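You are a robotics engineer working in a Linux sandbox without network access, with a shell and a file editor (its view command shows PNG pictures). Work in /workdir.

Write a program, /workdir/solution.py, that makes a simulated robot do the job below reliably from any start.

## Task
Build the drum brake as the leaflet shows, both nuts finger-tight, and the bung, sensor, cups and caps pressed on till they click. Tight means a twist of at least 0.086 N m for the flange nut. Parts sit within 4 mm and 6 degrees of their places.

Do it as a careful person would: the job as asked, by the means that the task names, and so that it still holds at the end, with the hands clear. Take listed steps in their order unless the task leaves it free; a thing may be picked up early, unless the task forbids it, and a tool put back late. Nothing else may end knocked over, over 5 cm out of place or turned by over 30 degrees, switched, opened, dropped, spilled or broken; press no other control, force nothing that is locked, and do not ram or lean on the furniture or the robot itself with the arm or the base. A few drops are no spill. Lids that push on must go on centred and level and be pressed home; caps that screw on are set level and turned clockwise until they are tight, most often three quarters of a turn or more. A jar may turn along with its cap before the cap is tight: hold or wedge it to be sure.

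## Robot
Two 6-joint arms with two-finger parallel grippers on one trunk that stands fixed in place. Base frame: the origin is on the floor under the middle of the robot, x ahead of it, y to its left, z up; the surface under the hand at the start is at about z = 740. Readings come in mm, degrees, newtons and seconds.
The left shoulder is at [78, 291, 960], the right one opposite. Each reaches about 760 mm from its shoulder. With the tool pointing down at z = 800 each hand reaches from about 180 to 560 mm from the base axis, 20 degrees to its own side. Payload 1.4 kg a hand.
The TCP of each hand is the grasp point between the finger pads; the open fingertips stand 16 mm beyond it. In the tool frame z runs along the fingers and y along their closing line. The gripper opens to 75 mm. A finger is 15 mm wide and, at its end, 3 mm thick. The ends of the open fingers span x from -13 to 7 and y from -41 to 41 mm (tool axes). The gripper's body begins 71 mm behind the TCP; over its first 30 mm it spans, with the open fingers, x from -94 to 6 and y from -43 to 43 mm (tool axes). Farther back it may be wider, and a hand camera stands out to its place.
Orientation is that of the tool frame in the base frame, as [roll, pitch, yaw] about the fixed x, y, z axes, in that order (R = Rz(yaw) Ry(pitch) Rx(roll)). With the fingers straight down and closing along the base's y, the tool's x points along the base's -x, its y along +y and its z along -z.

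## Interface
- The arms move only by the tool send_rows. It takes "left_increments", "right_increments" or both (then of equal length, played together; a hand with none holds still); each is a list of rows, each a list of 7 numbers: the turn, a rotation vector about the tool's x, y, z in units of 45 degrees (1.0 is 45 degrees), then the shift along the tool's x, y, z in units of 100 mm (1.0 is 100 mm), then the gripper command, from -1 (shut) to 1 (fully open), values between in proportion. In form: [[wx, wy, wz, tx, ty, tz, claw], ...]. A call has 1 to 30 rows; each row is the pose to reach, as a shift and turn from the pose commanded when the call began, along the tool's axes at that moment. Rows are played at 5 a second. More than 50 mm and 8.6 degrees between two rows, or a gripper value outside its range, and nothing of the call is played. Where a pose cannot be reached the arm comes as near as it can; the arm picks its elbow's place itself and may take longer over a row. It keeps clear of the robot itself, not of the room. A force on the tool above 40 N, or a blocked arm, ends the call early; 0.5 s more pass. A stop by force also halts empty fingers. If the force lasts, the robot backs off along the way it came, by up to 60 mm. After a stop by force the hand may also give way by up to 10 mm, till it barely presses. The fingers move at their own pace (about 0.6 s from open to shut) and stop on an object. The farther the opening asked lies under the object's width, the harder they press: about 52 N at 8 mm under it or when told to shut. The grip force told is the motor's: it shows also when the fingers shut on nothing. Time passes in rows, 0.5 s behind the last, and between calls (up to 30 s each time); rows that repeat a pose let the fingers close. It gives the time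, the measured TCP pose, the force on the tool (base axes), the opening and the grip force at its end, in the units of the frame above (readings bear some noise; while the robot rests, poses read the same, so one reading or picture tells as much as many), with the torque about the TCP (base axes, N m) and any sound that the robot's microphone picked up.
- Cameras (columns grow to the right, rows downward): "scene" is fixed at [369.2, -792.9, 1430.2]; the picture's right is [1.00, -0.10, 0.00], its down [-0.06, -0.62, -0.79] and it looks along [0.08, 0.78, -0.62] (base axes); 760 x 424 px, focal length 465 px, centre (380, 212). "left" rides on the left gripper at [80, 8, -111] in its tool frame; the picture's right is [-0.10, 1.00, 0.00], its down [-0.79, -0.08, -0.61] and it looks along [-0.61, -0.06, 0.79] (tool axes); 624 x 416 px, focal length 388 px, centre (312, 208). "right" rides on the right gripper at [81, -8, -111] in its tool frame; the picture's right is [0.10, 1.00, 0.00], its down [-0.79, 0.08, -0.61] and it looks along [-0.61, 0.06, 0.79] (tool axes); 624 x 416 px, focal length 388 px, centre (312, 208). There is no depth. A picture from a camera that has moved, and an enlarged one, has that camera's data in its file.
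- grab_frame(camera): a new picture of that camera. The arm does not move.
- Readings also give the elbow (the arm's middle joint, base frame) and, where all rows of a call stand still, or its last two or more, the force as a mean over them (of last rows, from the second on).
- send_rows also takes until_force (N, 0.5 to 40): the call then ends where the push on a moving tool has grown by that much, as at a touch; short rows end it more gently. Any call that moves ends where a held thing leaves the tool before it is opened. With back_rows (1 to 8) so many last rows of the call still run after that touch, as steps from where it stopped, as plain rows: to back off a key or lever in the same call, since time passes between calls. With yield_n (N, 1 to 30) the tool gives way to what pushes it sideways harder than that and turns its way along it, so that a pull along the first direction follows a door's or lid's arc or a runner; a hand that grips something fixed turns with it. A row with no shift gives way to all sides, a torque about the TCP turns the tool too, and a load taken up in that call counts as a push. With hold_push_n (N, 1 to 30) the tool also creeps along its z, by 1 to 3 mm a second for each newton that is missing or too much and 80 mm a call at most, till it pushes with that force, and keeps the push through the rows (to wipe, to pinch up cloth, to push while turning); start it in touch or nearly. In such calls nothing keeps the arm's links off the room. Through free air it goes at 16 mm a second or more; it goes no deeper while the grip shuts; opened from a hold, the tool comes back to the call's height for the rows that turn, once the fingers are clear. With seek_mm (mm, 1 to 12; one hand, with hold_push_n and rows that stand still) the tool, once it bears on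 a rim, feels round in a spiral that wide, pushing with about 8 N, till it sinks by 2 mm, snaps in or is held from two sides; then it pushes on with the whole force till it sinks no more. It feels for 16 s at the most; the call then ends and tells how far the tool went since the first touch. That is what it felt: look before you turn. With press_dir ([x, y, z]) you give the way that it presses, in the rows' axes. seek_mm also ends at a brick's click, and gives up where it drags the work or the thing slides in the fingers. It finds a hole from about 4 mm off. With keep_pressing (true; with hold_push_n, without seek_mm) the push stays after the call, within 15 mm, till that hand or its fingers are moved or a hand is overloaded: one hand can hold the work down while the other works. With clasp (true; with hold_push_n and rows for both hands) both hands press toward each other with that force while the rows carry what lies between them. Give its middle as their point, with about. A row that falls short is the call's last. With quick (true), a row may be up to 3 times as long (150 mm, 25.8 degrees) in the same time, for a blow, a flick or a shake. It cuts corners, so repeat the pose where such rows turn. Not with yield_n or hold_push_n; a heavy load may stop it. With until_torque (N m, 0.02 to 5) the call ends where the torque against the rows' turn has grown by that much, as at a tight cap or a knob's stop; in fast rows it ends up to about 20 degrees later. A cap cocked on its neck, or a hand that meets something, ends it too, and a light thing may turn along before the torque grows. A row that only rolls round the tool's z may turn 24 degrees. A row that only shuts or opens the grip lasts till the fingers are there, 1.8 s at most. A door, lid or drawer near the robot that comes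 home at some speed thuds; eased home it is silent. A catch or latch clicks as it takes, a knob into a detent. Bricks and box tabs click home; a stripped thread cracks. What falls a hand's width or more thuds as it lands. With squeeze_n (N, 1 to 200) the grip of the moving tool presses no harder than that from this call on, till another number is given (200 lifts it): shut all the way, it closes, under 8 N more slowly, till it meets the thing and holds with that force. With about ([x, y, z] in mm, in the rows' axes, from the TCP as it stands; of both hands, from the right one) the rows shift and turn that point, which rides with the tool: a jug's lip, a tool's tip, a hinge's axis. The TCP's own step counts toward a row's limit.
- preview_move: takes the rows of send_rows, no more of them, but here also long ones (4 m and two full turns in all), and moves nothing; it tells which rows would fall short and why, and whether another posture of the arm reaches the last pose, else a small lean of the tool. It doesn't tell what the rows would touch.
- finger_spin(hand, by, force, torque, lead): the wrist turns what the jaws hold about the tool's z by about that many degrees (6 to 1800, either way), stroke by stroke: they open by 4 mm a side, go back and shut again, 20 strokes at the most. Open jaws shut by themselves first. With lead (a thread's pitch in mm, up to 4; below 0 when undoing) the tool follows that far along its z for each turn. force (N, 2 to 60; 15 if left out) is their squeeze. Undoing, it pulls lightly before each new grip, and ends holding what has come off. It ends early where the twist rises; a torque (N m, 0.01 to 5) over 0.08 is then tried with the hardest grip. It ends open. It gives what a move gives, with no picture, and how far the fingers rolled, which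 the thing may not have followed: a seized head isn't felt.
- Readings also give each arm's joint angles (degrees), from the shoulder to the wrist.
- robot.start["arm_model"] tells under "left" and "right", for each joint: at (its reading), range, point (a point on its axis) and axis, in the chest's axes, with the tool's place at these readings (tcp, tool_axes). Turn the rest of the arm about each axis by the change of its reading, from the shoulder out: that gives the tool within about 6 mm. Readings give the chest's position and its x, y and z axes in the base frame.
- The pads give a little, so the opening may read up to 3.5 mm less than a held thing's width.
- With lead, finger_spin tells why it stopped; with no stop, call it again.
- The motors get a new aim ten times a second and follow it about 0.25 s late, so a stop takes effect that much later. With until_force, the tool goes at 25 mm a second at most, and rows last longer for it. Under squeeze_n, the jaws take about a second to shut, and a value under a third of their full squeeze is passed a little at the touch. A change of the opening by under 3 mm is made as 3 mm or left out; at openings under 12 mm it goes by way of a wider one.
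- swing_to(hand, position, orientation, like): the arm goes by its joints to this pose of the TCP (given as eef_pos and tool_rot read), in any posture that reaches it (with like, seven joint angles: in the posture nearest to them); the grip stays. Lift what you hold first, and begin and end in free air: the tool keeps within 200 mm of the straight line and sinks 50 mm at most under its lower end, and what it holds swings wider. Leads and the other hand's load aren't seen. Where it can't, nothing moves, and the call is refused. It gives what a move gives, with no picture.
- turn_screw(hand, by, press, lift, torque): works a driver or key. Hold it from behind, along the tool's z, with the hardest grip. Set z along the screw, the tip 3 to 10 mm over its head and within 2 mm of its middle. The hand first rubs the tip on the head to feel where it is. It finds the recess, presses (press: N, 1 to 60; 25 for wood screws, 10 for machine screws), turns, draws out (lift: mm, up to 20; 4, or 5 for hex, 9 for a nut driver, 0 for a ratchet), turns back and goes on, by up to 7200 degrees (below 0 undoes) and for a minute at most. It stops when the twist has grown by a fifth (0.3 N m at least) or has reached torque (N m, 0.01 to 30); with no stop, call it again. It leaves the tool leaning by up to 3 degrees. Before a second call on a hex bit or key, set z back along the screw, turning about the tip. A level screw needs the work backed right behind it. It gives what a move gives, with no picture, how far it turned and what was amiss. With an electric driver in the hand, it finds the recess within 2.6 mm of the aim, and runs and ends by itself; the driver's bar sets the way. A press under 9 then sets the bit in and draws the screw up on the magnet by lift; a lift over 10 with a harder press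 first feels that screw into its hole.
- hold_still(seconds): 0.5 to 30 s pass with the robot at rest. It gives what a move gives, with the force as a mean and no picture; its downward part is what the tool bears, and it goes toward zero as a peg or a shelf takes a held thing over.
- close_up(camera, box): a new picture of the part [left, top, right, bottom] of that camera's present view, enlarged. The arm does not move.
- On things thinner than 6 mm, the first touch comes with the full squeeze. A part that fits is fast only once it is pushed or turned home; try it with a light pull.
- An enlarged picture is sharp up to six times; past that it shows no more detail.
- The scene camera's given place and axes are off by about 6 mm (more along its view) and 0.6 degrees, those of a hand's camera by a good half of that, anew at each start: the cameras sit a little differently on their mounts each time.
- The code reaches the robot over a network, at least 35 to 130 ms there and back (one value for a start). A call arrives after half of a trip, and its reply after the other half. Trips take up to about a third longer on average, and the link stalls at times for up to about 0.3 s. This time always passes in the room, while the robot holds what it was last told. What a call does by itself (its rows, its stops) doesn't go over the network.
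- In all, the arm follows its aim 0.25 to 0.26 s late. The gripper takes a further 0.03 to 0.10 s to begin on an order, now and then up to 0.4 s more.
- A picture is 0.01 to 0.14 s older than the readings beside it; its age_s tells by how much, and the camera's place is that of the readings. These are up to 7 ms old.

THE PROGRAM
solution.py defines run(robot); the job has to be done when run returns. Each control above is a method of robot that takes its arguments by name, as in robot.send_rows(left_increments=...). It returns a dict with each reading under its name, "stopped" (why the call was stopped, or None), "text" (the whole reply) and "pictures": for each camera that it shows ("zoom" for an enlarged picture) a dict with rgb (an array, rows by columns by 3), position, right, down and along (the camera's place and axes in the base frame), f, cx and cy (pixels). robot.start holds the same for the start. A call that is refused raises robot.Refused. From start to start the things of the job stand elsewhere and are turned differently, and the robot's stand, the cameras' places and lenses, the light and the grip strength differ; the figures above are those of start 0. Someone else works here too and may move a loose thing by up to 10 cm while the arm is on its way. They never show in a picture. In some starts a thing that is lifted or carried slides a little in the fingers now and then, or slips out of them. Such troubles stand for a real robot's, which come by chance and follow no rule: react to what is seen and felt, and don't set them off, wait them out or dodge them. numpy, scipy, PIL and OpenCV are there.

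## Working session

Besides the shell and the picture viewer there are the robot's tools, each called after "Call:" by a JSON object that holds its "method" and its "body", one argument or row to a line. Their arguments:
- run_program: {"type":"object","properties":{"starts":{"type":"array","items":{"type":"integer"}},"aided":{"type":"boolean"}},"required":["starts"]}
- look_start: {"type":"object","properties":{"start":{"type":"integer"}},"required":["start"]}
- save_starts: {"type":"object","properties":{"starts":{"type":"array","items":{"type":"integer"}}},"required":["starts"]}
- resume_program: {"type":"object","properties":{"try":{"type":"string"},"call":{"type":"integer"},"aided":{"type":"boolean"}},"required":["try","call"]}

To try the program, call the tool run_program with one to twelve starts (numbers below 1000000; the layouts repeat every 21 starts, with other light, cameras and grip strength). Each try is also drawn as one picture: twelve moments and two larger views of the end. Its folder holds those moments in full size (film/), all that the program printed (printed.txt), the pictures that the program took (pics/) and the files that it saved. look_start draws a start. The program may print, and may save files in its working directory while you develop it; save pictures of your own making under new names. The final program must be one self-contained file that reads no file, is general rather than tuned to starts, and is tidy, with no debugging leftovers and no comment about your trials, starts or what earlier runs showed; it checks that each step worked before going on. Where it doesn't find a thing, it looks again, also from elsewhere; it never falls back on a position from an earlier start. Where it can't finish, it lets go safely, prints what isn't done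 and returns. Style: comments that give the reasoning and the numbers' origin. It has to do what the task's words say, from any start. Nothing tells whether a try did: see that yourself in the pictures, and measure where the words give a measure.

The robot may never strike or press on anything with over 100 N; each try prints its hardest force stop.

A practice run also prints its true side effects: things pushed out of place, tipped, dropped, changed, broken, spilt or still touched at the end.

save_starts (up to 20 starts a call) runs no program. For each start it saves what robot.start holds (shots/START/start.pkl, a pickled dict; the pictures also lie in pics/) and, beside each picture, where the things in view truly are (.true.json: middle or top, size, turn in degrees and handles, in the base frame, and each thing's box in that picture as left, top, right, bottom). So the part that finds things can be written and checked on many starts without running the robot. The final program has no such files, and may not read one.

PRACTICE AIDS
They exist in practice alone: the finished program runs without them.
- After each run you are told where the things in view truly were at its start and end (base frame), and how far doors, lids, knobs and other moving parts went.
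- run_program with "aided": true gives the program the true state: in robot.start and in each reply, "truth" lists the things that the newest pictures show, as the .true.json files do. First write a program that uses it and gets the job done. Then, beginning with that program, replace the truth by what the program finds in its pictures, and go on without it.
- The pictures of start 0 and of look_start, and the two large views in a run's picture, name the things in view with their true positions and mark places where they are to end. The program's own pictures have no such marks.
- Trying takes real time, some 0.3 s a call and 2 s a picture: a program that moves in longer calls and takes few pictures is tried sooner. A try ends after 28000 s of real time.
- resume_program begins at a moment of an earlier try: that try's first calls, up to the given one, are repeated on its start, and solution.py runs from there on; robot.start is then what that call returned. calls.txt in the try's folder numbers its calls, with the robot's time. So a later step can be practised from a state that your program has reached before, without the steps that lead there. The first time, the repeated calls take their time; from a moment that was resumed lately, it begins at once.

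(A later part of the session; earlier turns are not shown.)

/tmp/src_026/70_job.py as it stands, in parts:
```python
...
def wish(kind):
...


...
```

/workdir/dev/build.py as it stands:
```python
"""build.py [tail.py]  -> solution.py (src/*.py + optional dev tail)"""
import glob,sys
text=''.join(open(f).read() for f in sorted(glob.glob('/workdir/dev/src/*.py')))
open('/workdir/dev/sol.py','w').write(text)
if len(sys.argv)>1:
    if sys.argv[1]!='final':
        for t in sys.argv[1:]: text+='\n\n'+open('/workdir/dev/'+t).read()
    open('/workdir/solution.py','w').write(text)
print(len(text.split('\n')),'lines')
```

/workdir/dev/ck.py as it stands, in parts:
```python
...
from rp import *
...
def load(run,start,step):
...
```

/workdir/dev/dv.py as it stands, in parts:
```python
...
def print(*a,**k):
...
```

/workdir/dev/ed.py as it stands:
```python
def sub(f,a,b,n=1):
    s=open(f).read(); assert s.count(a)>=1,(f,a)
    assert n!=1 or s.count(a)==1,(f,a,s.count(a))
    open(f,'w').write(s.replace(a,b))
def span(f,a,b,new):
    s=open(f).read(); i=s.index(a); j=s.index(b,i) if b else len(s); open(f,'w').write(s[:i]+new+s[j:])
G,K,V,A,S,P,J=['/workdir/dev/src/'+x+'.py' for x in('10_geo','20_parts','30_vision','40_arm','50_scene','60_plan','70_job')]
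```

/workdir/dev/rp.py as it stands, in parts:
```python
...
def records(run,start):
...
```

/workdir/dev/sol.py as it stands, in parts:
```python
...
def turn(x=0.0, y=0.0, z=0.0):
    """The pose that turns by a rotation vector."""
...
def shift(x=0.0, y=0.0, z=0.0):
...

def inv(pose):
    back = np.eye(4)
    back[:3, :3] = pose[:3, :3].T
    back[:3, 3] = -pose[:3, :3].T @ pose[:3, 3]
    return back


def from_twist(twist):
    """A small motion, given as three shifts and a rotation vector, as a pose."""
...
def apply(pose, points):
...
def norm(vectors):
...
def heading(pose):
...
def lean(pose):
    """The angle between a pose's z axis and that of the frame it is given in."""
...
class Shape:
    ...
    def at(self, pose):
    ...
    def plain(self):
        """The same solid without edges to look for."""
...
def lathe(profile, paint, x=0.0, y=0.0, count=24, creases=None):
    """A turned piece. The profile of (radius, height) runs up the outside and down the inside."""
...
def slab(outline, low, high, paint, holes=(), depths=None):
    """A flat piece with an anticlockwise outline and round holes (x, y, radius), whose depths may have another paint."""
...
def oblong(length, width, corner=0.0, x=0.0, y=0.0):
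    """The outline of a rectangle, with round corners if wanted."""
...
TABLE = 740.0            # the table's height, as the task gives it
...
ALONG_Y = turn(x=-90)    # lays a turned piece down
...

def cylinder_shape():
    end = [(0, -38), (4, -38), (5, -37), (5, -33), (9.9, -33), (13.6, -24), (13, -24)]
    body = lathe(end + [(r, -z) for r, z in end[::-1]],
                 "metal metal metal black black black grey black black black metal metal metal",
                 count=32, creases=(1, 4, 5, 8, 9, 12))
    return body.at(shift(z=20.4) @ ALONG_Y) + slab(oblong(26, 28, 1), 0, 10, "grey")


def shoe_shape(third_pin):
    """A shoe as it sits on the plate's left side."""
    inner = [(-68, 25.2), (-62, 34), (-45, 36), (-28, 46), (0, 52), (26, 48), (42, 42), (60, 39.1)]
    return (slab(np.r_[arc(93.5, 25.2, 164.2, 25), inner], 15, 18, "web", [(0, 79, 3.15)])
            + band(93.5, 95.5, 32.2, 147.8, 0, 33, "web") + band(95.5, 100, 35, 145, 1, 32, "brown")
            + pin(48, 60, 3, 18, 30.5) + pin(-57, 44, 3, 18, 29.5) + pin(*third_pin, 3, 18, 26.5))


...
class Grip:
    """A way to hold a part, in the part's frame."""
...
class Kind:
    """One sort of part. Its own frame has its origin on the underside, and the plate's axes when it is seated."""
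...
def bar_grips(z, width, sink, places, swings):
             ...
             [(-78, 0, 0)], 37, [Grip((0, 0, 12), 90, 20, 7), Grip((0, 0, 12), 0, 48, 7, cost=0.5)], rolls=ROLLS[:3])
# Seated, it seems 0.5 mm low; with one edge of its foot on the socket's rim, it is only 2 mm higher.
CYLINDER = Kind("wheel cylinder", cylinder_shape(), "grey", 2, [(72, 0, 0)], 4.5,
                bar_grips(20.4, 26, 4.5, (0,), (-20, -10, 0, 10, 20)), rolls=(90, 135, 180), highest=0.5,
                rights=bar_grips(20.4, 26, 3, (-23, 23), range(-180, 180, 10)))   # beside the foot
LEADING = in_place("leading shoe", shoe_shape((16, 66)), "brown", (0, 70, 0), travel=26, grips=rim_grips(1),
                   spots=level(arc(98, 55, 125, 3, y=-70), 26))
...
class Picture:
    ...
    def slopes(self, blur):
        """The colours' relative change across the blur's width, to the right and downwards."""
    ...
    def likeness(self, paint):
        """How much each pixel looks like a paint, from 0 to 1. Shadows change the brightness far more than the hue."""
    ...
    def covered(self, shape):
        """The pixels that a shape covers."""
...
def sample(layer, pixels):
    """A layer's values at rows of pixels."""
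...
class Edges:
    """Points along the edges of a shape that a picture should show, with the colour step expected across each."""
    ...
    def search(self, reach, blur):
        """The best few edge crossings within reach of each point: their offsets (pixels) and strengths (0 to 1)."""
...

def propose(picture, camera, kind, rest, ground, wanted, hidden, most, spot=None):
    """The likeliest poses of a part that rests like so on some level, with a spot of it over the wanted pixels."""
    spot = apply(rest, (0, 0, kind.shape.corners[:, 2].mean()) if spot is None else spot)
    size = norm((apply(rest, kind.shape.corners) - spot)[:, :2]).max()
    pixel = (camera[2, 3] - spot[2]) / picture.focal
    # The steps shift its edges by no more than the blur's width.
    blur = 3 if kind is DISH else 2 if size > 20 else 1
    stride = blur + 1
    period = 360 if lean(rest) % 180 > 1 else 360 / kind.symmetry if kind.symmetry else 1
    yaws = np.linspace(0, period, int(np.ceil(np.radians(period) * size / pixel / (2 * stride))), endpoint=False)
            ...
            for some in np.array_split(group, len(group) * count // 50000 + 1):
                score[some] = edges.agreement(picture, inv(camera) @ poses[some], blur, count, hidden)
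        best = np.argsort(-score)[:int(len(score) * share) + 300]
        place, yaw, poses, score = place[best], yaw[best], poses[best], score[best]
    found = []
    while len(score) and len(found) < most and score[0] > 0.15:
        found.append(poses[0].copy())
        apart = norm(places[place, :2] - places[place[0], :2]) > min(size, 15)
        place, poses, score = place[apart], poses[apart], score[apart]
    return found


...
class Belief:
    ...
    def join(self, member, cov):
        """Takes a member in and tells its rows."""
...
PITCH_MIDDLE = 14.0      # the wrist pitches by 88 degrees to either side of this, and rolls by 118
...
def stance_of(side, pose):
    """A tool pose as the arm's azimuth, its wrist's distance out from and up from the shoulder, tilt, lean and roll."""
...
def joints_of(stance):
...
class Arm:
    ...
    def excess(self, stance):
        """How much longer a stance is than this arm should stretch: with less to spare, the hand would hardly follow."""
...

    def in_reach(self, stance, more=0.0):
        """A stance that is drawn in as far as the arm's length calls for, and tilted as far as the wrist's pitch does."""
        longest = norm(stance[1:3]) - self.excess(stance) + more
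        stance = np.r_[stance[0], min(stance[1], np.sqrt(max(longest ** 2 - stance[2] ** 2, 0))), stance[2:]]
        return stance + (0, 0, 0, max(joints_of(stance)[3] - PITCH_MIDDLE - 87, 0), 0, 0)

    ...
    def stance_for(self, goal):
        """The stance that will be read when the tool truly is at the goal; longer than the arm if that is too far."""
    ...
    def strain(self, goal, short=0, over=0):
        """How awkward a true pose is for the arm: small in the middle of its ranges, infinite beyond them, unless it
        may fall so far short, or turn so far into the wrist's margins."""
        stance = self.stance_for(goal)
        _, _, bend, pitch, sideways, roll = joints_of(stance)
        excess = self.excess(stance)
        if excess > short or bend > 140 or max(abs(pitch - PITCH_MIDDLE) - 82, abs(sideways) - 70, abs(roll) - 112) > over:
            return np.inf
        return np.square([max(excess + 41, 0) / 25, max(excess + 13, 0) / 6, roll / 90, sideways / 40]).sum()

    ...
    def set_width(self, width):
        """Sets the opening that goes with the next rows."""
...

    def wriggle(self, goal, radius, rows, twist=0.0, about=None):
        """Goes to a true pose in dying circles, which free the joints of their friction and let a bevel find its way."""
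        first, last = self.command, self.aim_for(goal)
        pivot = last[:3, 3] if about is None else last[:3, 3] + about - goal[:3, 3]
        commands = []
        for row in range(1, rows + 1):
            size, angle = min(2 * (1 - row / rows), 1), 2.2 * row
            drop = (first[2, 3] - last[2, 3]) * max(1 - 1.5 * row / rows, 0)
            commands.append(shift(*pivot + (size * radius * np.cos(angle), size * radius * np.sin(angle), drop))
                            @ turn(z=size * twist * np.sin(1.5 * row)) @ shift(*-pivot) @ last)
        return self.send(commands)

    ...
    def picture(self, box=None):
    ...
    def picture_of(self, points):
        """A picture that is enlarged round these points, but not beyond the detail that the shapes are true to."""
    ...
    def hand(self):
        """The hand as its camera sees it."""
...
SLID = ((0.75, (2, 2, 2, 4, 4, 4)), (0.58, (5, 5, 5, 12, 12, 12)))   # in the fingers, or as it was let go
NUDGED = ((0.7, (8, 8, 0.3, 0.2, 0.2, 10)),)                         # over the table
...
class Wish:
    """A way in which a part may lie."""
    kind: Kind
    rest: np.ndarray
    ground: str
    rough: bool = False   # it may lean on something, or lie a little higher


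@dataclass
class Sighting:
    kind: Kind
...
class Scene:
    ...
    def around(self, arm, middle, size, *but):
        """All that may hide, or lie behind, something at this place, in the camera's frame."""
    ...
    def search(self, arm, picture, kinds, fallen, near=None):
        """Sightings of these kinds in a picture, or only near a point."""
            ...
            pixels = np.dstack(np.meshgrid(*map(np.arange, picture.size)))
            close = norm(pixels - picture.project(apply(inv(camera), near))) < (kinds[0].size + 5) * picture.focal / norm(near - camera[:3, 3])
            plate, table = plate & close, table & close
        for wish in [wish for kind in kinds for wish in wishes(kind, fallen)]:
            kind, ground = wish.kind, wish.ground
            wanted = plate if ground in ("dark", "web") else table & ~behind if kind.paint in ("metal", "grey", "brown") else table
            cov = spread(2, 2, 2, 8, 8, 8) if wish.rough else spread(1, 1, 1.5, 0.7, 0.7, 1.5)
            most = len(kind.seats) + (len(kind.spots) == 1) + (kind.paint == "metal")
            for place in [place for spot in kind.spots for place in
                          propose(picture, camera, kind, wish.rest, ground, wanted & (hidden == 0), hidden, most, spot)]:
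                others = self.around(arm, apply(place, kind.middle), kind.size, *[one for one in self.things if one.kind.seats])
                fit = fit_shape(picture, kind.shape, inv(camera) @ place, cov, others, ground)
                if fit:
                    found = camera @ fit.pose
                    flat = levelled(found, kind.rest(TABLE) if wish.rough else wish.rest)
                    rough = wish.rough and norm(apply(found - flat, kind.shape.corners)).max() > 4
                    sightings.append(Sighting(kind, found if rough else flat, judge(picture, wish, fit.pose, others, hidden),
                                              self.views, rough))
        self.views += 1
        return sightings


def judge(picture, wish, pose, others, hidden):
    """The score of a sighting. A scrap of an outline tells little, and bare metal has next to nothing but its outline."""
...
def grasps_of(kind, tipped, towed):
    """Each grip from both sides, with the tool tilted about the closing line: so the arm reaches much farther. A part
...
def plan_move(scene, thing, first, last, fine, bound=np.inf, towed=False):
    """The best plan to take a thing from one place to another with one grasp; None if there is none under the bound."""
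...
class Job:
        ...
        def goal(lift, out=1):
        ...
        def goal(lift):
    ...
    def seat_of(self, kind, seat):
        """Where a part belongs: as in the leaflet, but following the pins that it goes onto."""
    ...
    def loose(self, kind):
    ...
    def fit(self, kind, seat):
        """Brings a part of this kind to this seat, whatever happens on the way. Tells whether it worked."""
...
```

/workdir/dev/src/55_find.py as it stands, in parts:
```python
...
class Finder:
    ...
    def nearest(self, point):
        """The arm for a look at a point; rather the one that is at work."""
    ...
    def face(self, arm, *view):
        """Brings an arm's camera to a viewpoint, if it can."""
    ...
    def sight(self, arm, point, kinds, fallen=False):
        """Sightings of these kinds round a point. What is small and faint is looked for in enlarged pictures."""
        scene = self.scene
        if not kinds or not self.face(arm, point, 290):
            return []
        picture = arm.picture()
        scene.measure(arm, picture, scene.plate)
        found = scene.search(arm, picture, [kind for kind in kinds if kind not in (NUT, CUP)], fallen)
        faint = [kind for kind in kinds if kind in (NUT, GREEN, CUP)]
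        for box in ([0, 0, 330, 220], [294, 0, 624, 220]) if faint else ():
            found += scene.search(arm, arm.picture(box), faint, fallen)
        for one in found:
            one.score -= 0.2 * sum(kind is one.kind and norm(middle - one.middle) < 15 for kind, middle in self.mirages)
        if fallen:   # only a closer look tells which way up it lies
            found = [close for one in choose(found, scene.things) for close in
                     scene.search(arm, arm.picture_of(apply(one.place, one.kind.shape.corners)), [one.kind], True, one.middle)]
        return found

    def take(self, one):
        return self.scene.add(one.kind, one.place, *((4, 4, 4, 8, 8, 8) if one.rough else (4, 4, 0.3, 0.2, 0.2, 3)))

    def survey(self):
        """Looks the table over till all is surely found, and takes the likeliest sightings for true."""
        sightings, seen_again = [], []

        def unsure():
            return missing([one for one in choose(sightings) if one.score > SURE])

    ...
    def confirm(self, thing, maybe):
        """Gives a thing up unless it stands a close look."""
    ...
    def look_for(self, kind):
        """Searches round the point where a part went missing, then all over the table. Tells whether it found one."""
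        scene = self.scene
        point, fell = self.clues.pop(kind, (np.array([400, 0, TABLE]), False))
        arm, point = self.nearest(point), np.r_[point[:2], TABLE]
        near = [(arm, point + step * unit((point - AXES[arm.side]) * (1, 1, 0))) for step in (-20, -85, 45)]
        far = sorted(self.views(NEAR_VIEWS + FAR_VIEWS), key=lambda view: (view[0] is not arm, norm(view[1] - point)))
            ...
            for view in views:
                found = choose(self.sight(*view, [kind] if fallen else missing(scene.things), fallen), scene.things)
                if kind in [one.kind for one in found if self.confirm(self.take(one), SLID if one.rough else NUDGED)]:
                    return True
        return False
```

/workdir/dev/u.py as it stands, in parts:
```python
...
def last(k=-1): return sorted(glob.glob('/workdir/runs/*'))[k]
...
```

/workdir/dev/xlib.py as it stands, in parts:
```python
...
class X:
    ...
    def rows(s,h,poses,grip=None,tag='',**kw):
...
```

```bash
cd /workdir/runs; for d in 036_start29 046_start50 044_start35; do echo "## $d"; awk '/===== 3/{w=1} /===== 4/{w=0} w' $d/log.txt | grep -v "see backing\|OFF" | awk '{a[NR]=$0} /slipped out/{s[NR]=1} END{for(i=1;i<=NR;i++){p=0; for(j=i;j<=i+5;j++) if(s[j])p=1; if(p||a[i]~/^plan/) print substr(a[i],1,150)}}' | head -16; done; for d in 035_* 036_* 041_* 044_* 046_*; do echo $d $(grep -m1 "^plan wheel" $d/log.txt | cut -c20-140) $(awk '/===== 3/{w=1} /===== 4/{w=0} w' $d/log.txt | grep -m1 " send " | grep -o "w[0-9.]*$"); done | awk '{split($1,a,"start"); print a[2]%21, $0}' | sort -n | cut -c1-150
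```

```text
## 036_start29
plan wheel cylinder [392.2 197.3 740.0] 150 0 left cost 3.6 lean 23 w26 in 0 out 0 (array([ -0.1, -23.2,  58.0]), array([ 17.4, -15.6, 107.7])) (46, 4
126  glide l by [-1.1  0.9  0.7] miss [-0.4 -0.8 -1.4] 0.3 f[ 0.5  1.4 -0.5] w46.1
127  glide l by [0.1 0.6 1.0] miss [-0.6  0.2 -0.6] 0.1 f[ 1.4  0.2 -0.4] w46.1
128  glide l by [0.4 0.2 0.8] miss [ 0.0  0.0 -0.6] 0.1 f[ 0.5 -0.1 -1.6] w46.1
129  glide l by [0.1 0.0 0.5] miss [ 0.6 -0.2  0.6] 0.1 f[-0.3 -0.5 -1.1] w46.1
130  send l [392.7 200.6 774.1] r57 tw-0.01 f[ 0.5 -0.5 -0.5] w25.1
PRINT 131 wheel cylinder: it has slipped out of the fingers
plan wheel cylinder [398.0 193.5 739.9] 148 0 left cost 3.5 lean 23 w26 in 0 out 0 (array([ -0.5, -23.4,  55.9]), array([ 17.4, -15.6, 107.8])) (46, 4
    see wheel cyli q0.75 moved [-0.1  1.3 -0.3 -0.0 -0.1 -0.0]
141  glide l by [  0.6  -7.3 -34.2] miss [-0.7  0.3 -1.9] 0.3 f[ 0.6 -0.4  0.8] w46.5
    see wheel cyli q0.75
143  glide l by [  0.9   0.2 -21.6] miss [ 1.2 -0.1 -0.3] 0.2 f[-1.4 -0.1  1.2] w46.5 {'until_force': 9.0}
144  send l [397.8 197.7 774.4] r55 tw0.05 f[-1.2 -0.4  1.8] w25.1
PRINT 145 wheel cylinder: it has slipped out of the fingers
plan wheel cylinder [396.6 196.4 742.1] -33 24 left cost 2.9 lean 25 w26 in 0 out 0 (array([-17.1, -13.7,  61.1]), array([ 20.3, -14.6, 107.8])) (46, 
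## 046_start50
plan wheel cylinder [399.0 200.3 740.0] 151 0 left cost 2.9 lean 23 w26 in 0 out 0 (array([ 11.9, -20.0,  61.4]), array([ 22.8,  -4.5, 109.3])) (46, 4
    see wheel cyli q0.72 moved [ 0.1  0.9 -0.3  0.0  0.0  0.1]
132  glide l by [ -0.5  -0.6 -23.0] miss [-0.4  0.1  0.4] 0.0 f[-0.9  0.8  1.3] w46.2 {'until_force': 9.0}
133  send l [395.3 202.6 774.5] r60 tw-0.01 f[-0.8 -0.3  2.7] w25.2
134  glide l by [ 0.0  0.0 40.0] miss [-0.6  1.9 -3.5] 1.0 f[ 1.5 -0.4 -4.0] w25.2 {'until_force': 20.0}
    see wheel cyli q0.75
PRINT 136 wheel cylinder: it has slipped out of the fingers
plan wheel cylinder [402.9 197.8 739.9] 149 0 left cost 2.9 lean 23 w26 in 0 out 0 (array([ 11.9, -20.5,  60.2]), array([ 22.7,  -4.5, 109.3])) (46, 4
## 044_start35
plan wheel cylinder [409.0 166.7 740.0] 164 0 left cost 3.6 lean 25 w26 in 0 out 0 (array([ 16.9, -19.2,  79.9]), array([ 23.9,  -8.7, 108.5])) (46, 4
plan wheel cylinder [411.2 163.7 739.8] 166 0 left cost 5.4 lean 23 w26 in 0 out 0 (array([ 19.0, -13.8,  84.4]), array([ 22.8,  -4.5, 109.4])) (46, 4
    see wheel cyli q0.69
269  glide l by [  0.0  -2.8 -22.7] miss [ 0.0 -1.2  0.1] 0.3 f[0.7 0.7 0.5] w46.1 {'until_force': 9.0}
270  send l [407.5 161.8 775.3] r86 tw0.02 f[-2.1  1.2  4.8] w25.2
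271  glide l by [ 0.0  0.0 40.0] miss [-5.2  4.5 -7.6] 1.9 f[ 0.4  0.2 -3.4] w25.2 {'until_force': 20.0}
    see wheel cyli q0.73 moved [-0.2 -2.1 -0.7  1.0 -0.3  0.2]
PRINT 273 wheel cylinder: it has slipped out of the fingers
plan wheel cylinder [477.4 257.7 760.7] -25 112 NONE  None 
plan wheel cylinder [477.8 257.6 760.3] -25 112 NONE  None 
plan wheel cylinder [477.7 257.2 760.5] -25 112 NONE  None 
316  glide l by [ -0.7   2.8 -35.6] miss [-0.3  1.7 -0.3] 0.3 f[0.2 0.0 1.4] w27.5
    see strut q0.72 moved [-0.9 -0.8 -0.2  0.4  0.1 -0.0]
318  glide l by [ -0.4  -2.5 -20.0] miss [0.2 1.5 1.5] 0.2 f[ 0.7 -0.1  1.3] w27.5 {'until_force': 9.0}
319  glide l by [-0.1 -1.2 -1.6] miss [-0.3  0.5  0.1] 0.1 f[-2.0  1.0  0.0] w27.5
320  send l [384.1 179.3 762.7] r18 tw0.03 f[ 1.2 -1.0  3.8] w6.6
0 041_start21
0 044_start21 [451.1 298.7 740.0] 176 0 left cost 3.6 lean 25 w26 in 0 out 0 (array([ 13.6, -21.7, 70.3]), array([ 23.9, -8.9, 108.3 w25.1
1 035_start1 [397.2 242.1 740.0] 1 0 left cost 3.6 lean 20 w26 in 0 out 0 (array([-17.1, 10.3, -67.7]), array([ 16.4, -11.4, 108.4]) w24.8
1 041_start22 [399.0 238.8 740.0] 0 0 left cost 2.9 lean 23 w26 in 0 out 0 (array([-22.7, 4.7, -71.4]), array([ 22.7, -4.6, 109.0]) w25.2
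1 046_start43 [398.6 238.5 740.0] 0 0 left cost 2.9 lean 21 w26 in 0 out 0 (array([-21.4, 1.5, -72.9]), array([ 21.4, -0.3, 110.1]) w25.1
2 035_start2 [332.2 220.4 740.0] 161 0 left cost 3.0 lean 23 w26 in 0 out 0 (array([ 2.3, -23.1, 64.1]), array([ 17.6, -15.3, 108.5 w25.0
2 044_start44 [342.1 216.8 740.0] 159 0 left cost 2.9 lean 21 w26 in 0 out 0 (array([ 15.9, -14.6, 69.6]), array([ 21.5, -0.2, 110.5 w25.1
3 035_start3 [335.6 248.9 740.0] 168 0 left cost 3.6 lean 27 w26 in 0 out 0 (array([-19.2, 18.9, -70.5]), array([ 18.3, -19.8, 106.8 w25.1
3 044_start45 [342.7 244.4 740.0] 169 0 left cost 3.5 lean 25 w26 in 0 out 0 (array([-20.2, 15.7, 90.8]), array([ 24.9, -5.3, -64.1 w24.9
4 046_start46 [387.0 194.8 740.0] 163 0 left cost 2.9 lean 23 w26 in 0 out 0 (array([ 16.4, -16.6, 75.7]), array([ 22.8, -4.4, 109.4 w25.2
5 046_start47 [390.5 203.2 740.0] 159 0 left cost 3.0 lean 21 w26 in 0 out 0 (array([ 16.5, -14.0, 71.7]), array([ 21.4, -0.3, 110.2 w25.2
6 036_start27 [348.0 270.0 740.0] 1 0 left cost 3.8 lean 23 w26 in 0 out 0 (array([-18.9, 13.7, -66.5]), array([ 17.4, -15.6, 107.5]) w25.1
6 044_start48 [342.3 261.6 740.0] 1 0 left cost 3.2 lean 25 w26 in 0 out 0 (array([-24.3, 7.8, -69.6]), array([ 23.9, -8.9, 107.9]) w25.2
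7 036_start28 [355.4 186.6 740.0] 162 0 left cost 3.6 lean 23 w26 in 0 out 0 (array([-17.8, 15.1, -70.9]), array([ 17.4, -15.6, 107.8 w25.1
7 044_start49 [357.8 185.0 740.0] 162 0 left cost 2.9 lean 23 w26 in 0 out 0 (array([ 16.9, -16.1, 77.3]), array([ 22.8, -4.5, 109.4 w25.0
8 036_start29 [392.2 197.3 740.0] 150 0 left cost 3.6 lean 23 w26 in 0 out 0 (array([ -0.1, -23.2, 58.0]), array([ 17.4, -15.6, 107.7 w25.1
8 041_start29 [399.3 200.3 740.0] 151 0 left cost 2.9 lean 23 w26 in 0 out 0 (array([ 11.9, -20.1, 61.2]), array([ 22.8, -4.5, 109.2 w25.1
8 046_start50 [399.0 200.3 740.0] 151 0 left cost 2.9 lean 23 w26 in 0 out 0 (array([ 11.9, -20.0, 61.4]), array([ 22.8, -4.5, 109.3 w25.2
9 046_start51 [368.5 205.0 740.0] 170 0 left cost 3.5 lean 23 w26 in 0 out 0 (array([ 18.0, -14.8, 81.6]), array([ 22.7, -4.5, 109.3 w25.2
10 046_start52 [359.4 226.4 740.0] 27 0 left cost 2.8 lean 23 w26 in 0 out 0 (array([-22.7, -4.7, -49.3]), array([ 22.7, -4.6, 109.0] w25.2
11 036_start32 [361.0 237.2 740.0] 173 0 left cost 3.9 lean 23 w26 in 0 out 0 (array([-18.3, 14.5, -69.1]), array([ 17.3, -15.8, 107.3 w25.1
11 046_start53 [357.1 232.3 740.0] 173 0 left cost 3.1 lean 23 w26 in 0 out 0 (array([-22.5, 5.9, -74.2]), array([ 22.7, -4.7, 108.9 w25.0
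12 036_start33 [404.5 143.0 740.0] 26 0 left cost 4.2 lean 0 w26 in 0 out 0 (array([ -0.0, -0.0, -35.7]), array([-0.0, -0.0, 1.8])) ( w25.2
12 041_start33 [415.5 129.0 740.0] 23 0 left cost 3.7 lean 28 w26 in 0 out 0 (array([ 27.7, 3.9, -39.4]), array([ 26.5, -9.3, -64.7] w24.8
12 044_start33 [415.1 128.2 740.0] 24 0 left cost 3.7 lean 28 w26 in 0 out 0 (array([ 27.7, 4.0, -39.1]), array([ 26.5, -9.3, -64.6] w24.8
13 035_start13 [406.8 206.6 740.0] 167 0 left cost 3.5 lean 23 w26 in 0 out 0 (array([ 6.1, -22.4, 73.7]), array([ 17.4, -15.6, 107.8 w25.0
13 046_start55 [415.2 205.4 740.0] 166 0 left cost 3.0 lean 23 w26 in 0 out 0 (array([-21.8, 8.1, -79.5]), array([ 22.7, -4.6, 109.0 w25.1
14 035_start14 [418.4 169.0 740.0] 165 0 left cost 6.1 lean 27 w26 in 0 out 0 (array([ 6.2, -26.0, 76.3]), array([ 18.3, -19.7, 106.9 w25.2
14 041_start35 [409.0 166.7 740.0] 164 0 left cost 3.5 lean 23 w26 in 0 out 0 (array([ 18.2, -14.7, 82.1]), array([ 22.8, -4.5, 109.3 w25.2
14 044_start35 [409.0 166.7 740.0] 164 0 left cost 3.6 lean 25 w26 in 0 out 0 (array([ 16.9, -19.2, 79.9]), array([ 23.9, -8.7, 108.5 w25.2
15 036_start36 [333.3 224.8 740.0] 34 0 left cost 2.7 lean 23 w26 in 0 out 0 (array([-23.1, 1.8, -36.2]), array([ 17.5, -15.5, 108.0] w25.2
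15 046_start57 [345.5 221.8 740.0] 34 0 left cost 2.8 lean 23 w26 in 0 out 0 (array([-22.1, -7.4, -42.7]), array([ 22.7, -4.6, 109.1] w25.0
16 035_start16 [437.4 159.1 740.0] -2 0 left cost 4.3 lean 23 w26 in 0 out 0 (array([ 13.7, -18.9, 95.0]), array([ 17.3, -15.7, 107.4] w25.2
16 036_start37 [436.4 159.3 740.0] -2 0 left cost 4.2 lean 23 w26 in 0 out 0 (array([ 13.6, -19.0, 94.7]), array([ 17.3, -15.7, 107.4] w25.0
16 041_start37 [441.7 167.1 740.0] -1 0 left cost 3.3 lean 23 w26 in 0 out 0 (array([21.5, -8.9, 98.4]), array([ 22.7, -4.6, 109.2])) w25.0
16 046_start58 [442.7 167.2 740.0] -1 0 left cost 3.3 lean 23 w26 in 0 out 0 (array([21.5, -8.9, 98.3]), array([ 22.7, -4.6, 109.1])) w25.1
17 044_start38 [364.2 198.2 740.0] 160 0 left cost 3.3 lean 23 w26 in 0 out 0 (array([ 15.3, -17.6, 71.8]), array([ 22.8, -4.5, 109.3 w25.1
18 035_start18 [383.3 240.1 740.0] 150 0 left cost 3.4 lean 23 w26 in 0 out 0 (array([ -3.1, -23.0, 50.1]), array([ 17.3, -15.7, 107.2 w25.0
18 044_start39 [390.1 240.8 740.0] 150 0 left cost 3.0 lean 23 w26 in 0 out 0 (array([ 9.1, -21.4, 53.3]), array([ 22.7, -4.7, 108.7 w25.2
19 035_start19 [363.0 244.0 740.0] 170 0 left cost 3.7 lean 23 w26 in 0 out 0 (array([-17.4, 15.6, -72.6]), array([ 17.4, -15.6, 107.6 w25.2
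19 044_start40 [363.6 242.2 740.0] 170 0 left cost 3.0 lean 23 w26 in 0 out 0 (array([-22.1, 7.4, -77.8]), array([ 22.7, -4.6, 109.1 w25.0
```

```bash
cd /workdir/dev; python3 - <<'E'
from ed import *
span(K,'def cylinder_shape():','def shoe_shape','''def cylinder_shape():
    end = [(0, -38.2), (4.2, -38.2), (5.2, -37.2), (5.2, -33), (9.9, -33), (13.6, -24), (13, -24)]
    body = lathe(end + [(r, -z) for r, z in end[::-1]],
                 "metal metal metal black black black grey black black black metal metal metal",
                 count=32, creases=(1, 4, 5, 8, 9, 12))
    # The foot's edges are rounded off.
    return body.at(shift(z=20) @ ALONG_Y) + slab(oblong(25.2, 28, 1), 0.4, 9.4, "grey") + slab(oblong(23, 25), 0, 10, "grey").plain()


''')
E
python3 build.py; cat > h5.py <<'E'
from ck import *
import sol
for run,s in ((44,21),(44,33),(44,35),(44,44),(46,50),(46,52),(46,58)):
    job=load(run,s,3); sc=job.scene; t=job.loose(CYLINDER)[0]; goal=job.seat_of(CYLINDER,CYLINDER.seats[0]); out=[]
    for sw,sink in ((0,10),(5,9),(10,7.5),(15,6),(20,5)):
        CYLINDER.grips=bar_grips(20,26,sink,(0,),(-sw,sw)); grasps_of.cache_clear()
        p=plan_move(sc,t,t.pose,goal,True)
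        out.append('%d: -'%sw if not p else '%d: %.1f %s l%.0f ex%.0f'%(sw,p.cost,p.arm.side[0],180-lean(p.grasp.tool),p.arm.excess(p.arm.stance_for(goal@p.last@p.grasp.tool))))
    print(s,' | '.join(out))
E
python3 h5.py
```

```text
2193 lines
21 0: - | 5: - | 10: - | 15: 7.2 l l25 ex-7 | 20: 3.6 l l23 ex-20
33 0: - | 5: 24.5 l l52 ex-4 | 10: 12.4 l l41 ex-10 | 15: 6.0 l l31 ex-13 | 20: 3.7 l l28 ex-20
35 0: - | 5: - | 10: 22.3 l l49 ex-4 | 15: 5.8 l l22 ex-7 | 20: 3.6 l l23 ex-23
44 0: - | 5: 25.7 l l50 ex-1 | 10: 4.9 l l22 ex-8 | 15: 3.0 l l22 ex-25 | 20: 2.9 l l21 ex-35
50 0: - | 5: 24.7 l l50 ex-3 | 10: 6.0 l l22 ex-6 | 15: 3.2 l l22 ex-21 | 20: 2.9 l l23 ex-36
52 0: - | 5: - | 10: 3.9 l l22 ex-11 | 15: 2.8 l l22 ex-27 | 20: 2.8 l l23 ex-43
58 0: - | 5: - | 10: 8.7 l l22 ex-2 | 15: 3.8 l l22 ex-18 | 20: 3.3 l l23 ex-33
```

```bash
cd /workdir/dev; python3 - <<'E'
from ck import *
R=records(46,57)
for n in (189,191,192,193,194,195):
    name,k,r=R[n]
    print(n,name,r.get('left_joint angles'),r.get('left_eef_pos'),[l[:260] for l in r['text'].split('\n') if 'reach' in l], len(k.get('left_increments',[])))
    if 'left_eef_pos' in r:
        p=shift(*r['left_eef_pos']); p[:3,:3]=Rotation.from_euler('xyz',r['left_tool_rot'],degrees=True).as_matrix(); s=stance_of('left',p); print('   ',s,joints_of(s))
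job,arm,_=at(46,57,190); print(arm.offset, joints_of(stance_of('left',arm.command)))
print([ (j['range']) for j in R[0][2]['arm_model']['left']['joints']] if 'joints' in R[0][2]['arm_model']['left'] else R[0][2]['arm_model']['left'].keys())
E
```

```text
189 send_rows [19.5, 59.3, 0.0, 52.7, 82.7, 87.8, -81.6] [476.6, 191.7, 825.9] [] 17
    [-19.54 476.65  98.17 -14.73  -2.24 -81.55] [-19.54  59.31  39.03  96.4   -2.24 -81.55]
191 send_rows [19.6, 59.1, 0.0, 52.3, 82.8, 87.8, -81.6] [478.4, 190.6, 828.9] ['left hand out of reach, approached as far as the arm can: row 1 (row 1: joint 4 at its end (1 is at the shoulder); short by 16.0 mm and 0.0 degrees)'] 22
    [-19.63 476.64 101.7  -14.24  -2.16 -81.54] [-19.63  59.13  38.55  96.55  -2.16 -81.54]
192 send_rows [19.6, 58.2, 0.0, 52.1, 82.8, 87.9, -81.6] [481.3, 189.7, 836.3] ['left hand out of reach, approached as far as the arm can: row 1 (row 1: joint 4 at its end (1 is at the shoulder); short by 18.0 mm and 2.0 degrees)'] 23
    [-19.64 475.18 110.28 -13.14  -2.1  -81.52] [-19.64  58.26  38.25  96.63  -2.1  -81.52]
193 send_rows [19.6, 57.7, 0.0, 52.1, 82.8, 87.8, -81.6] [482.4, 189.2, 840.5] ['left hand out of reach, approached as far as the arm can: row 1 (row 1: joint 4 at its end (1 is at the shoulder); short by 6.0 mm and 0.0 degrees)'] 22
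    [-19.61 473.84 115.2  -12.51  -2.2  -81.56] [-19.61  57.6   38.37  96.54  -2.2  -81.56]
194 send_rows [19.5, 55.9, 0.0, 52.9, 83.0, 87.9, -81.6] [481.9, 190.3, 850.3] ['left hand out of reach, approached as far as the arm can: row 1 (row 1: joint 4 at its end (1 is at the shoulder); short by 29.0 mm and 3.0 degrees)'] 22
    [-19.54 470.17 125.63 -11.82  -2.08 -81.6 ] [-19.54  55.99  39.03  96.81  -2.08 -81.6 ]
195 send_rows [10.2, 45.0, 0.0, 58.3, 78.1, 90.8, 0.9] [462.9, 229.4, 909.6] [] 22
    [-10.16 439.24 188.73  -1.41   0.78   0.86] [-10.16  45.08  44.39  91.94   0.78   0.86]
[-0.21  0.52 -0.42  3.67 -0.32 -1.42] [-19.54  59.31  39.03  96.4   -2.24 -81.55]
dict_keys(['at', 'range', 'point', 'axis', 'slides', 'tcp', 'tool_axes'])
```

```bash
cd /workdir/dev; python3 - <<'E'
from ck import *
R=records(46,57)
print(R[0][2]['arm_model']['left']['range'],R[0][2]['arm_model']['left']['at'])
import re
for run,ss in ((46,(57,58,43,50)),(44,(35,33))):
  for s in ss:
    R=records(run,s); J=np.array([r[a+'_joint angles'] for n,k,r in R for a in ('left','right') if a+'_joint angles' in r])
    print(run,s,J.min(0),J.max(0),np.sort(J[:,4])[-40::8])
    for i,(n,k,r) in enumerate(R):
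        m=re.search(r'\(row \d+: ([^;]*); short[^)]*',r.get('text',''))
        if m and s!=57: a='left' if 'left hand out' in r['text'] else 'right'; print('   ',i,m[0][:110],r[a+'_joint angles'])
R=records(46,57); job,arm,_=at(46,57,170)
r=R[187][2]; p=shift(*r['left_eef_pos']); p[:3,:3]=Rotation.from_euler('xyz',r['left_tool_rot'],degrees=True).as_matrix()
for row in R[189][1]['left_increments'][-8:]:
    row=np.array(row); print(joints_of(stance_of('left',p@from_twist(np.r_[row[3:6]*100,row[:3]*45]))))
E
```

```text
[[-148.0, 173.0], [-88.0, 118.0], [0.0, 0.0], [2.0, 175.0], [-88.0, 88.0], [2.0, 178.0], [-118.0, 118.0]] [-34.86, 4.32, 0.0, 99.1, 76.69, 90.51, -34.72]
46 57 [-40.9   0.    0.   45.2   0.6  73.7 -81.6] [ 44.3  59.3   0.  134.   83.  107.7  50.7] [73.6 74.4 75.8 77.1 79.1]
46 58 [ -30.1   -0.9    0.    38.8  -17.5   53.8 -110.5] [ 58.3  76.    0.  136.7  85.7 112.2 111.3] [69.1 69.2 69.5 72.6 75.8]
46 43 [ -34.5    1.2    0.    20.   -17.8   66.7 -109.1] [ 58.2  88.1   0.  129.4  80.2 133.1 111.9] [65.8 66.2 67.3 71.1 76.3]
46 50 [ -23.9    0.7    0.    35.1   -1.4   42.6 -109.2] [ 59.2  71.5   0.  140.8  81.4 114.7 110. ] [66.1 66.4 66.8 72.  77.8]
44 35 [-35.4   4.2   0.   46.3   2.7  69.5 -84.2] [ 42.8  63.    0.  128.1  81.6 108.5 110. ] [66.9 66.9 66.9 74.6 77.9]
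44 33 [ -41.    -2.1    0.    39.9  -33.4   63.7 -101.8] [ 57.   70.7   0.  138.8  81.7 118.8  52.4] [72.1 74.9 76.  79.  80. ]
[-19.38  59.25  34.34 101.18  -2.09 -81.85]
[-19.38  59.25  34.34 101.18  -2.09 -81.85]
[-19.38  59.25  34.34 101.18  -2.09 -81.85]
[-19.38  59.25  34.34 101.18  -2.09 -81.85]
[-19.38  60.28  38.47 101.17  -2.09 -81.85]
[-19.38  60.28  38.47 101.17  -2.09 -81.85]
[-19.38  60.28  38.47 101.17  -2.09 -81.85]
[-19.38  60.28  38.47 101.17  -2.09 -81.85]
```

```bash
cd /workdir/dev; python3 - <<'E'
from ed import *
F='/workdir/dev/src/55_find.py'
span(K,"# Seated, it seems 0.5 mm low","LEADING = in_place",'''# The farther the fingers swing round the barrel, the sooner one of them meets the foot. With one edge of that on the
# socket's rim, it stands only 2 mm too high.
CYLINDER = Kind("wheel cylinder", cylinder_shape(), "grey", 2, [(72, 0, 0)], 4.9,
                [Grip((0, 0, 20), 90, 26, sink, (-swing, swing), cost)
                 for swing, sink, cost in ((3, 9, 0), (10, 7.5, 0), (15, 6.3, 0.2), (20, 5, 1))],
                rights=[Grip((0, y, 20), 90, 26, sink, range(-180, 180, 10), cost)   # beside the foot
                        for y in (-23, 23) for sink, cost in ((6, 0), (3.5, 4))], rolls=(90, 135, 180), highest=0.9)
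''')
sub(A,'''    def in_reach(self, stance, more=0.0):''','''    def overpitch(self, stance):
        """How much farther a stance pitches the wrist than it should: neither its reading nor itself may meet the stop."""
        return joints_of(stance)[3] + max(self.offset[3], 0) - PITCH_MIDDLE - 86

    def in_reach(self, stance, more=0.0):''')
sub(A,"max(joints_of(stance)[3] - PITCH_MIDDLE - 87, 0), 0, 0)","max(self.overpitch(stance), 0), 0, 0)")
sub(A,"_, _, bend, pitch, sideways, roll = joints_of(stance)","_, _, bend, _, sideways, roll = joints_of(stance)")
sub(A,"max(abs(pitch - PITCH_MIDDLE) - 82, abs(sideways)","max(self.overpitch(stance) + 3, abs(sideways)")
sub(S,'''    rough: bool = False

    @property
    def middle''','''    rough: bool = False
    length: float = 0.0   # of the edges that show, in pixels

    @property
    def middle''')
sub(S,'''                                              self.views, rough))''','''                                              self.views, rough, len(fit.edges) * fit.edges.gap))''')
span(S,'''            for place in [place for spot in kind.spots for place in''','''                others = self.around(arm, apply(place''','''            places = [place for spot in kind.spots
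                      for place in propose(picture, camera, kind, wish.rest, ground, wanted & (hidden == 0), hidden, most, spot)]
            if near is not None and lean(wish.rest) % 180 > 20:   # it may point the other way
                places += [about(apply(place, kind.middle), turn(z=180)) @ place for place in places[:1]]
            for place in places:
''')
sub(G,'''def inv(pose):''','''def about(point, turned):
    """The same turn, about a point."""
    return shift(*point) @ turned @ shift(*-point)


def inv(pose):''')
sub(A,'''            commands.append(shift(*pivot + (size * radius * np.cos(angle), size * radius * np.sin(angle), drop))
                            @ turn(z=size * twist * np.sin(1.5 * row)) @ shift(*-pivot) @ last)''','''            commands.append(shift(size * radius * np.cos(angle), size * radius * np.sin(angle), drop)
                            @ about(pivot, turn(z=size * twist * np.sin(1.5 * row))) @ last)''')
sub(A,"def wriggle(self, goal, radius, rows, twist=0.0, about=None):","def wriggle(self, goal, radius, rows, twist=0.0, middle=None):")
sub(A,"if about is None else last[:3, 3] + about - goal[:3, 3]","if middle is None else last[:3, 3] + middle - goal[:3, 3]")
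sub(F,'''        scene = self.scene
        if not kinds or not self.face(arm, point, 290):''','''        scene = self.scene
        arm.set_width(75)   # or the fingers would hide the middle of the picture
        if not kinds or not self.face(arm, point, 290):''')
span(F,'''        if fallen:   # only a closer look''','''    def take(self, one):''','''        return found

    def closer(self, one):
        """Only a close look tells which way up a fallen part lies: the way that accounts for the most edges."""
        arm = self.nearest(one.middle)
        arm.set_width(75)
        self.face(arm, one.middle, 250, 10)
        ways = self.scene.search(arm, arm.picture_of(apply(one.place, one.kind.shape.corners)), [one.kind], True, one.middle)
        return max(ways, key=lambda way: way.score * np.sqrt(way.length), default=replace(one, score=0))

''')
sub(F,'''                if kind in [one.kind for one in found if self.confirm(self.take(one), SLID if one.rough else NUDGED)]:
''','''                if kind in [one.kind for one in (map(self.closer, found) if fallen else found)
                            if one.score > 0.25 and self.confirm(self.take(one), SLID if one.rough else NUDGED)]:
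''')
E
python3 build.py; cat > h3.py <<'E'
from ck import *
for n in (168,170,198):
    job,arm,pic=at(46,57,n); sc=job.scene
    ss=sc.search(arm,pic,[CYLINDER],True,np.array([450,230,755.]))
    for s in sorted(ss,key=lambda s:-s.score*s.length**.5)[:5]: print(n,s.middle,'%.0f %.0f'%(heading(s.place),lean(s.place)),s.place[:3,2],'%.2f %.0f'%(s.score,s.length),s.rough)
E
python3 h3.py
```

```text
2216 lines
168 [455.66 228.47 755.88] -13 136 [-0.68  0.15 -0.72] 0.41 1389 True
168 [453.72 228.94 756.77] -13 176 [-0.07  0.01 -1.  ] 0.35 1594 True
168 [451.26 229.59 756.31] 167 141 [ 0.61 -0.14 -0.78] 0.32 1661 True
168 [453.22 229.27 750.94] 167 5 [-0.09  0.02  1.  ] 0.33 1454 True
168 [450.26 229.73 754.09] 168 100 [ 0.96 -0.22 -0.17] 0.30 1599 True
170 [450.76 230.05 755.86] 168 134 [ 0.71 -0.14 -0.7 ] 0.38 1679 True
170 [453.84 229.45 756.53] -11 167 [-0.22  0.06 -0.97] 0.34 1611 True
170 [455.28 229.13 755.85] -11 136 [-0.68  0.15 -0.72] 0.36 1399 True
170 [449.83 230.23 754.  ] 163 95 [ 0.98 -0.2  -0.09] 0.33 1606 True
170 [456.38 229.09 754.06] -9 108 [-0.93  0.2  -0.31] 0.34 1355 True
198 [454.73 228.27 753.08] -19 96 [-0.97  0.22 -0.1 ] 0.54 1339 True
198 [451.86 229.16 756.59] -13 171 [-0.16  0.03 -0.99] 0.44 1610 True
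198 [453.54 228.58 755.39] -14 142 [-0.6   0.13 -0.79] 0.42 1408 True
198 [450.43 230.23 756.8 ] 168 0 [0. 0. 1.] 0.35 1437 False
198 [451.13 229.54 750.7 ] -13 5 [-0.09  0.02  1.  ] 0.35 1425 True
```

```bash
cd /workdir/dev; cat > h3.py <<'E'
from ck import *
def ev(e,c):
    right, down = (sample(layer, e.pixels[None])[0] for layer in e.picture.slopes(1.0))
    x, y = e.normals.T[..., None]
    across, along = norm(right * x + down * y) ** 2, norm(right * y - down * x) ** 2
    return ((across - along) / (across + along + c ** 2))
for n in (168,170,190,198):
    job,arm,pic=at(46,57,n); sc=job.scene
    ss=sc.search(arm,pic,[CYLINDER],True,np.array([450,230,755.])); rows=[]
    for s in ss:
        e=Edges(pic,CYLINDER.shape,inv(arm.camera)@s.place,arm.hand())
        rows.append((s.place[:3,2],s.score,*[((ev(e,c)-b).sum()*e.gap) for c in (.03,.08,.15) for b in (0.05,.2)]))
    for r in sorted(rows,key=lambda r:-r[4])[:4]: print(n,r[0],'%.2f'%r[1],np.round(r[2:]))
E
python3 h3.py
```

```text
168 [-0.09  0.02  1.  ] 0.33 [1073.  860.  966.  752.  822.  608.]
168 [ 0.61 -0.14 -0.78] 0.32 [919. 670. 844. 596. 686. 438.]
168 [-0.11 -0.04  0.99] 0.27 [869. 650. 786. 567. 672. 453.]
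168 [-0.12 -0.05  0.99] 0.25 [846. 627. 773. 554. 670. 452.]
170 [ 0.71 -0.14 -0.7 ] 0.38 [893. 642. 787. 537. 661. 411.]
170 [ 0.34 -0.04  0.94] 0.25 [851. 625. 783. 557. 692. 465.]
170 [ 0.32 -0.03  0.95] 0.24 [843. 618. 782. 556. 693. 467.]
170 [-0.93  0.2  -0.31] 0.34 [865. 662. 776. 573. 690. 487.]
190 [-0.98  0.2  -0.09] 0.53 [1068.  826. 1002.  760.  883.  641.]
190 [-0.39  0.07  0.92] 0.42 [889. 662. 847. 620. 770. 544.]
190 [ 0.09 -0.03  1.  ] 0.45 [838. 626. 810. 599. 746. 534.]
190 [ 0.09 -0.03  1.  ] 0.45 [828. 617. 802. 591. 741. 529.]
198 [-0.09  0.02  1.  ] 0.35 [1018.  804.  928.  713.  810.  596.]
198 [ 0.03 -0.    1.  ] 0.31 [1016.  803.  904.  691.  791.  578.]
198 [-0.97  0.22 -0.1 ] 0.54 [1013.  812.  878.  676.  747.  545.]
198 [ 0.56 -0.14 -0.81] 0.30 [849. 621. 824. 596. 742. 514.]
```

```bash
cd /workdir/dev; python3 - <<'E'
from ed import *
F='/workdir/dev/src/55_find.py'
sub(K,"rolls=(90, 135, 180), highest=0.9","rolls=(90,), highest=0.9")
sub(S,"    length: float = 0.0   # of the edges that show, in pixels\n","")
sub(S,'''                    sightings.append(Sighting(kind, found if rough else flat, judge(picture, wish, fit.pose, others, hidden),
                                              self.views, rough, len(fit.edges) * fit.edges.gap))''','''                    sunk = max(TABLE - 3 - apply(found, kind.shape.corners)[:, 2].min(), 0) * wish.rough
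                    score = judge(picture, wish, fit.pose, others, hidden) - 0.04 * sunk
                    sightings.append(Sighting(kind, found if rough else flat, score, self.views, rough))''')
span(F,"    def closer(self, one):","    def take(self, one):",'''    def closer(self, one):
        """Only a close look tells which way up a fallen part lies: a way that fits and leaves none of its colour over."""
        arm, kind = self.nearest(one.middle), one.kind
        arm.set_width(75)
        self.face(arm, one.middle, 250, 10)
        picture = arm.picture_of(apply(one.place, kind.shape.corners))
        colour = picture.likeness(kind.paint) * (1 - picture.likeness("table"))

        def worth(way):
            return way.score * (colour * picture.covered(kind.shape.at(inv(arm.camera) @ way.place))).sum()

        return max(self.scene.search(arm, picture, [kind], True, one.middle), key=worth, default=replace(one, score=0))

''')
E
python3 build.py; cat > h3.py <<'E'
from ck import *
for n in (168,170,190,198):
    job,arm,pic=at(46,57,n); sc=job.scene; kind=CYLINDER
    ss=sc.search(arm,pic,[CYLINDER],True,np.array([450,230,755.])); rows=[]
    colour = pic.likeness(kind.paint) * (1 - pic.likeness("table"))
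    for s in ss: rows.append((s.place[:3,2],s.score,(colour * pic.covered(kind.shape.at(inv(arm.camera) @ s.place))).sum(),s.middle,s.rough))
    for r in sorted(rows,key=lambda r:-r[1]*r[2])[:4]: print(n,r[0],'%.2f %.0f'%r[1:3],*r[3:])
E
python3 h3.py
```

```text
2221 lines
168 [ 0.96 -0.22 -0.17] 0.30 15969 [450.26 229.73 754.09] True
168 [0. 0. 1.] 0.29 16469 [451.67 231.92 756.8 ] False
168 [-0.11 -0.04  0.99] 0.27 15994 [450.92 232.28 756.13] True
168 [-0.12 -0.05  0.99] 0.25 16014 [450.29 233.03 757.39] True
170 [-0.93  0.2  -0.31] 0.34 18963 [456.38 229.09 754.06] True
170 [ 0.98 -0.2  -0.09] 0.33 15810 [449.83 230.23 754.  ] True
170 [0. 0. 1.] 0.30 16646 [451.91 229.29 756.8 ] False
170 [0.06 0.04 1.  ] 0.24 15834 [449.82 228.33 755.09] True
190 [-0.98  0.2  -0.09] 0.53 31676 [451.92 227.91 752.59] True
190 [0. 0. 1.] 0.44 31016 [450.77 229.89 756.8 ] False
190 [ 0.94 -0.2  -0.27] 0.41 30025 [445.95 229.27 753.42] True
190 [ 0.09 -0.03  1.  ] 0.31 31207 [449.95 229.45 751.43] True
198 [-0.97  0.22 -0.1 ] 0.54 18770 [454.73 228.27 753.08] True
198 [0. 0. 1.] 0.35 16223 [450.43 230.23 756.8 ] False
198 [-0.12 -0.05  0.99] 0.30 15376 [448.17 233.23 757.19] True
198 [-0.11 -0.05  0.99] 0.27 15379 [448.22 233.18 757.1 ] True
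```

```bash
cd /workdir/dev; python3 - <<'E'
from ed import *
span(S,'''            places = [place for spot in kind.spots''','''                others = self.around(arm, apply(place''','''            for place in [place for spot in kind.spots for place in propose(
                    picture, camera, kind, wish.rest, ground, wanted & (hidden == 0), hidden, most, spot, near is not None)]:
''')
sub(V,'''def propose(picture, camera, kind, rest, ground, wanted, hidden, most, spot=None):
    """The likeliest poses of a part that rests like so on some level, with a spot of it over the wanted pixels."""''','''def propose(picture, camera, kind, rest, ground, wanted, hidden, most, spot=None, both_ways=False):
    """The likeliest poses of a part that rests like so on some level, with a spot of it over the wanted pixels. They lie
    apart, or if both ways are wanted, they may also point away from each other."""''')
sub(V,'''        place, poses, score = place[apart], poses[apart], score[apart]''','''        apart |= both_ways & (np.cos((yaws[yaw] - yaws[yaw[0]]) / period * 2 * np.pi) < 0)
        place, yaw, poses, score = place[apart], yaw[apart], poses[apart], score[apart]''')
E
python3 build.py; python3 h3.py
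```

```text
2220 lines
168 [-0.97  0.22 -0.14] 0.34 19594 [456.66 228.17 753.78] True
168 [ 0.96 -0.22 -0.17] 0.30 15969 [450.26 229.73 754.09] True
168 [0. 0. 1.] 0.29 16469 [451.67 231.92 756.8 ] False
168 [-0.11 -0.04  0.99] 0.27 15994 [450.92 232.28 756.13] True
170 [-0.97  0.2  -0.14] 0.36 19115 [456.44 229.03 753.6 ] True
170 [ 0.98 -0.2  -0.09] 0.33 15810 [449.83 230.23 754.  ] True
170 [0. 0. 1.] 0.30 16646 [451.91 229.29 756.8 ] False
170 [0.06 0.04 1.  ] 0.24 15834 [449.82 228.33 755.09] True
190 [-0.98  0.2  -0.09] 0.53 31676 [451.92 227.91 752.59] True
190 [0. 0. 1.] 0.44 31016 [450.77 229.89 756.8 ] False
190 [ 0.94 -0.2  -0.27] 0.42 30025 [445.89 229.24 753.32] True
190 [ 0.13 -0.06  0.99] 0.34 31178 [450.49 229.93 752.57] True
198 [-0.97  0.22 -0.1 ] 0.54 18770 [454.73 228.27 753.08] True
198 [0. 0. 1.] 0.35 16223 [450.43 230.23 756.8 ] False
198 [-0.12 -0.05  0.99] 0.30 15376 [448.17 233.23 757.19] True
198 [ 0.97 -0.22 -0.01] 0.29 15405 [448.17 229.94 753.2 ] True
```

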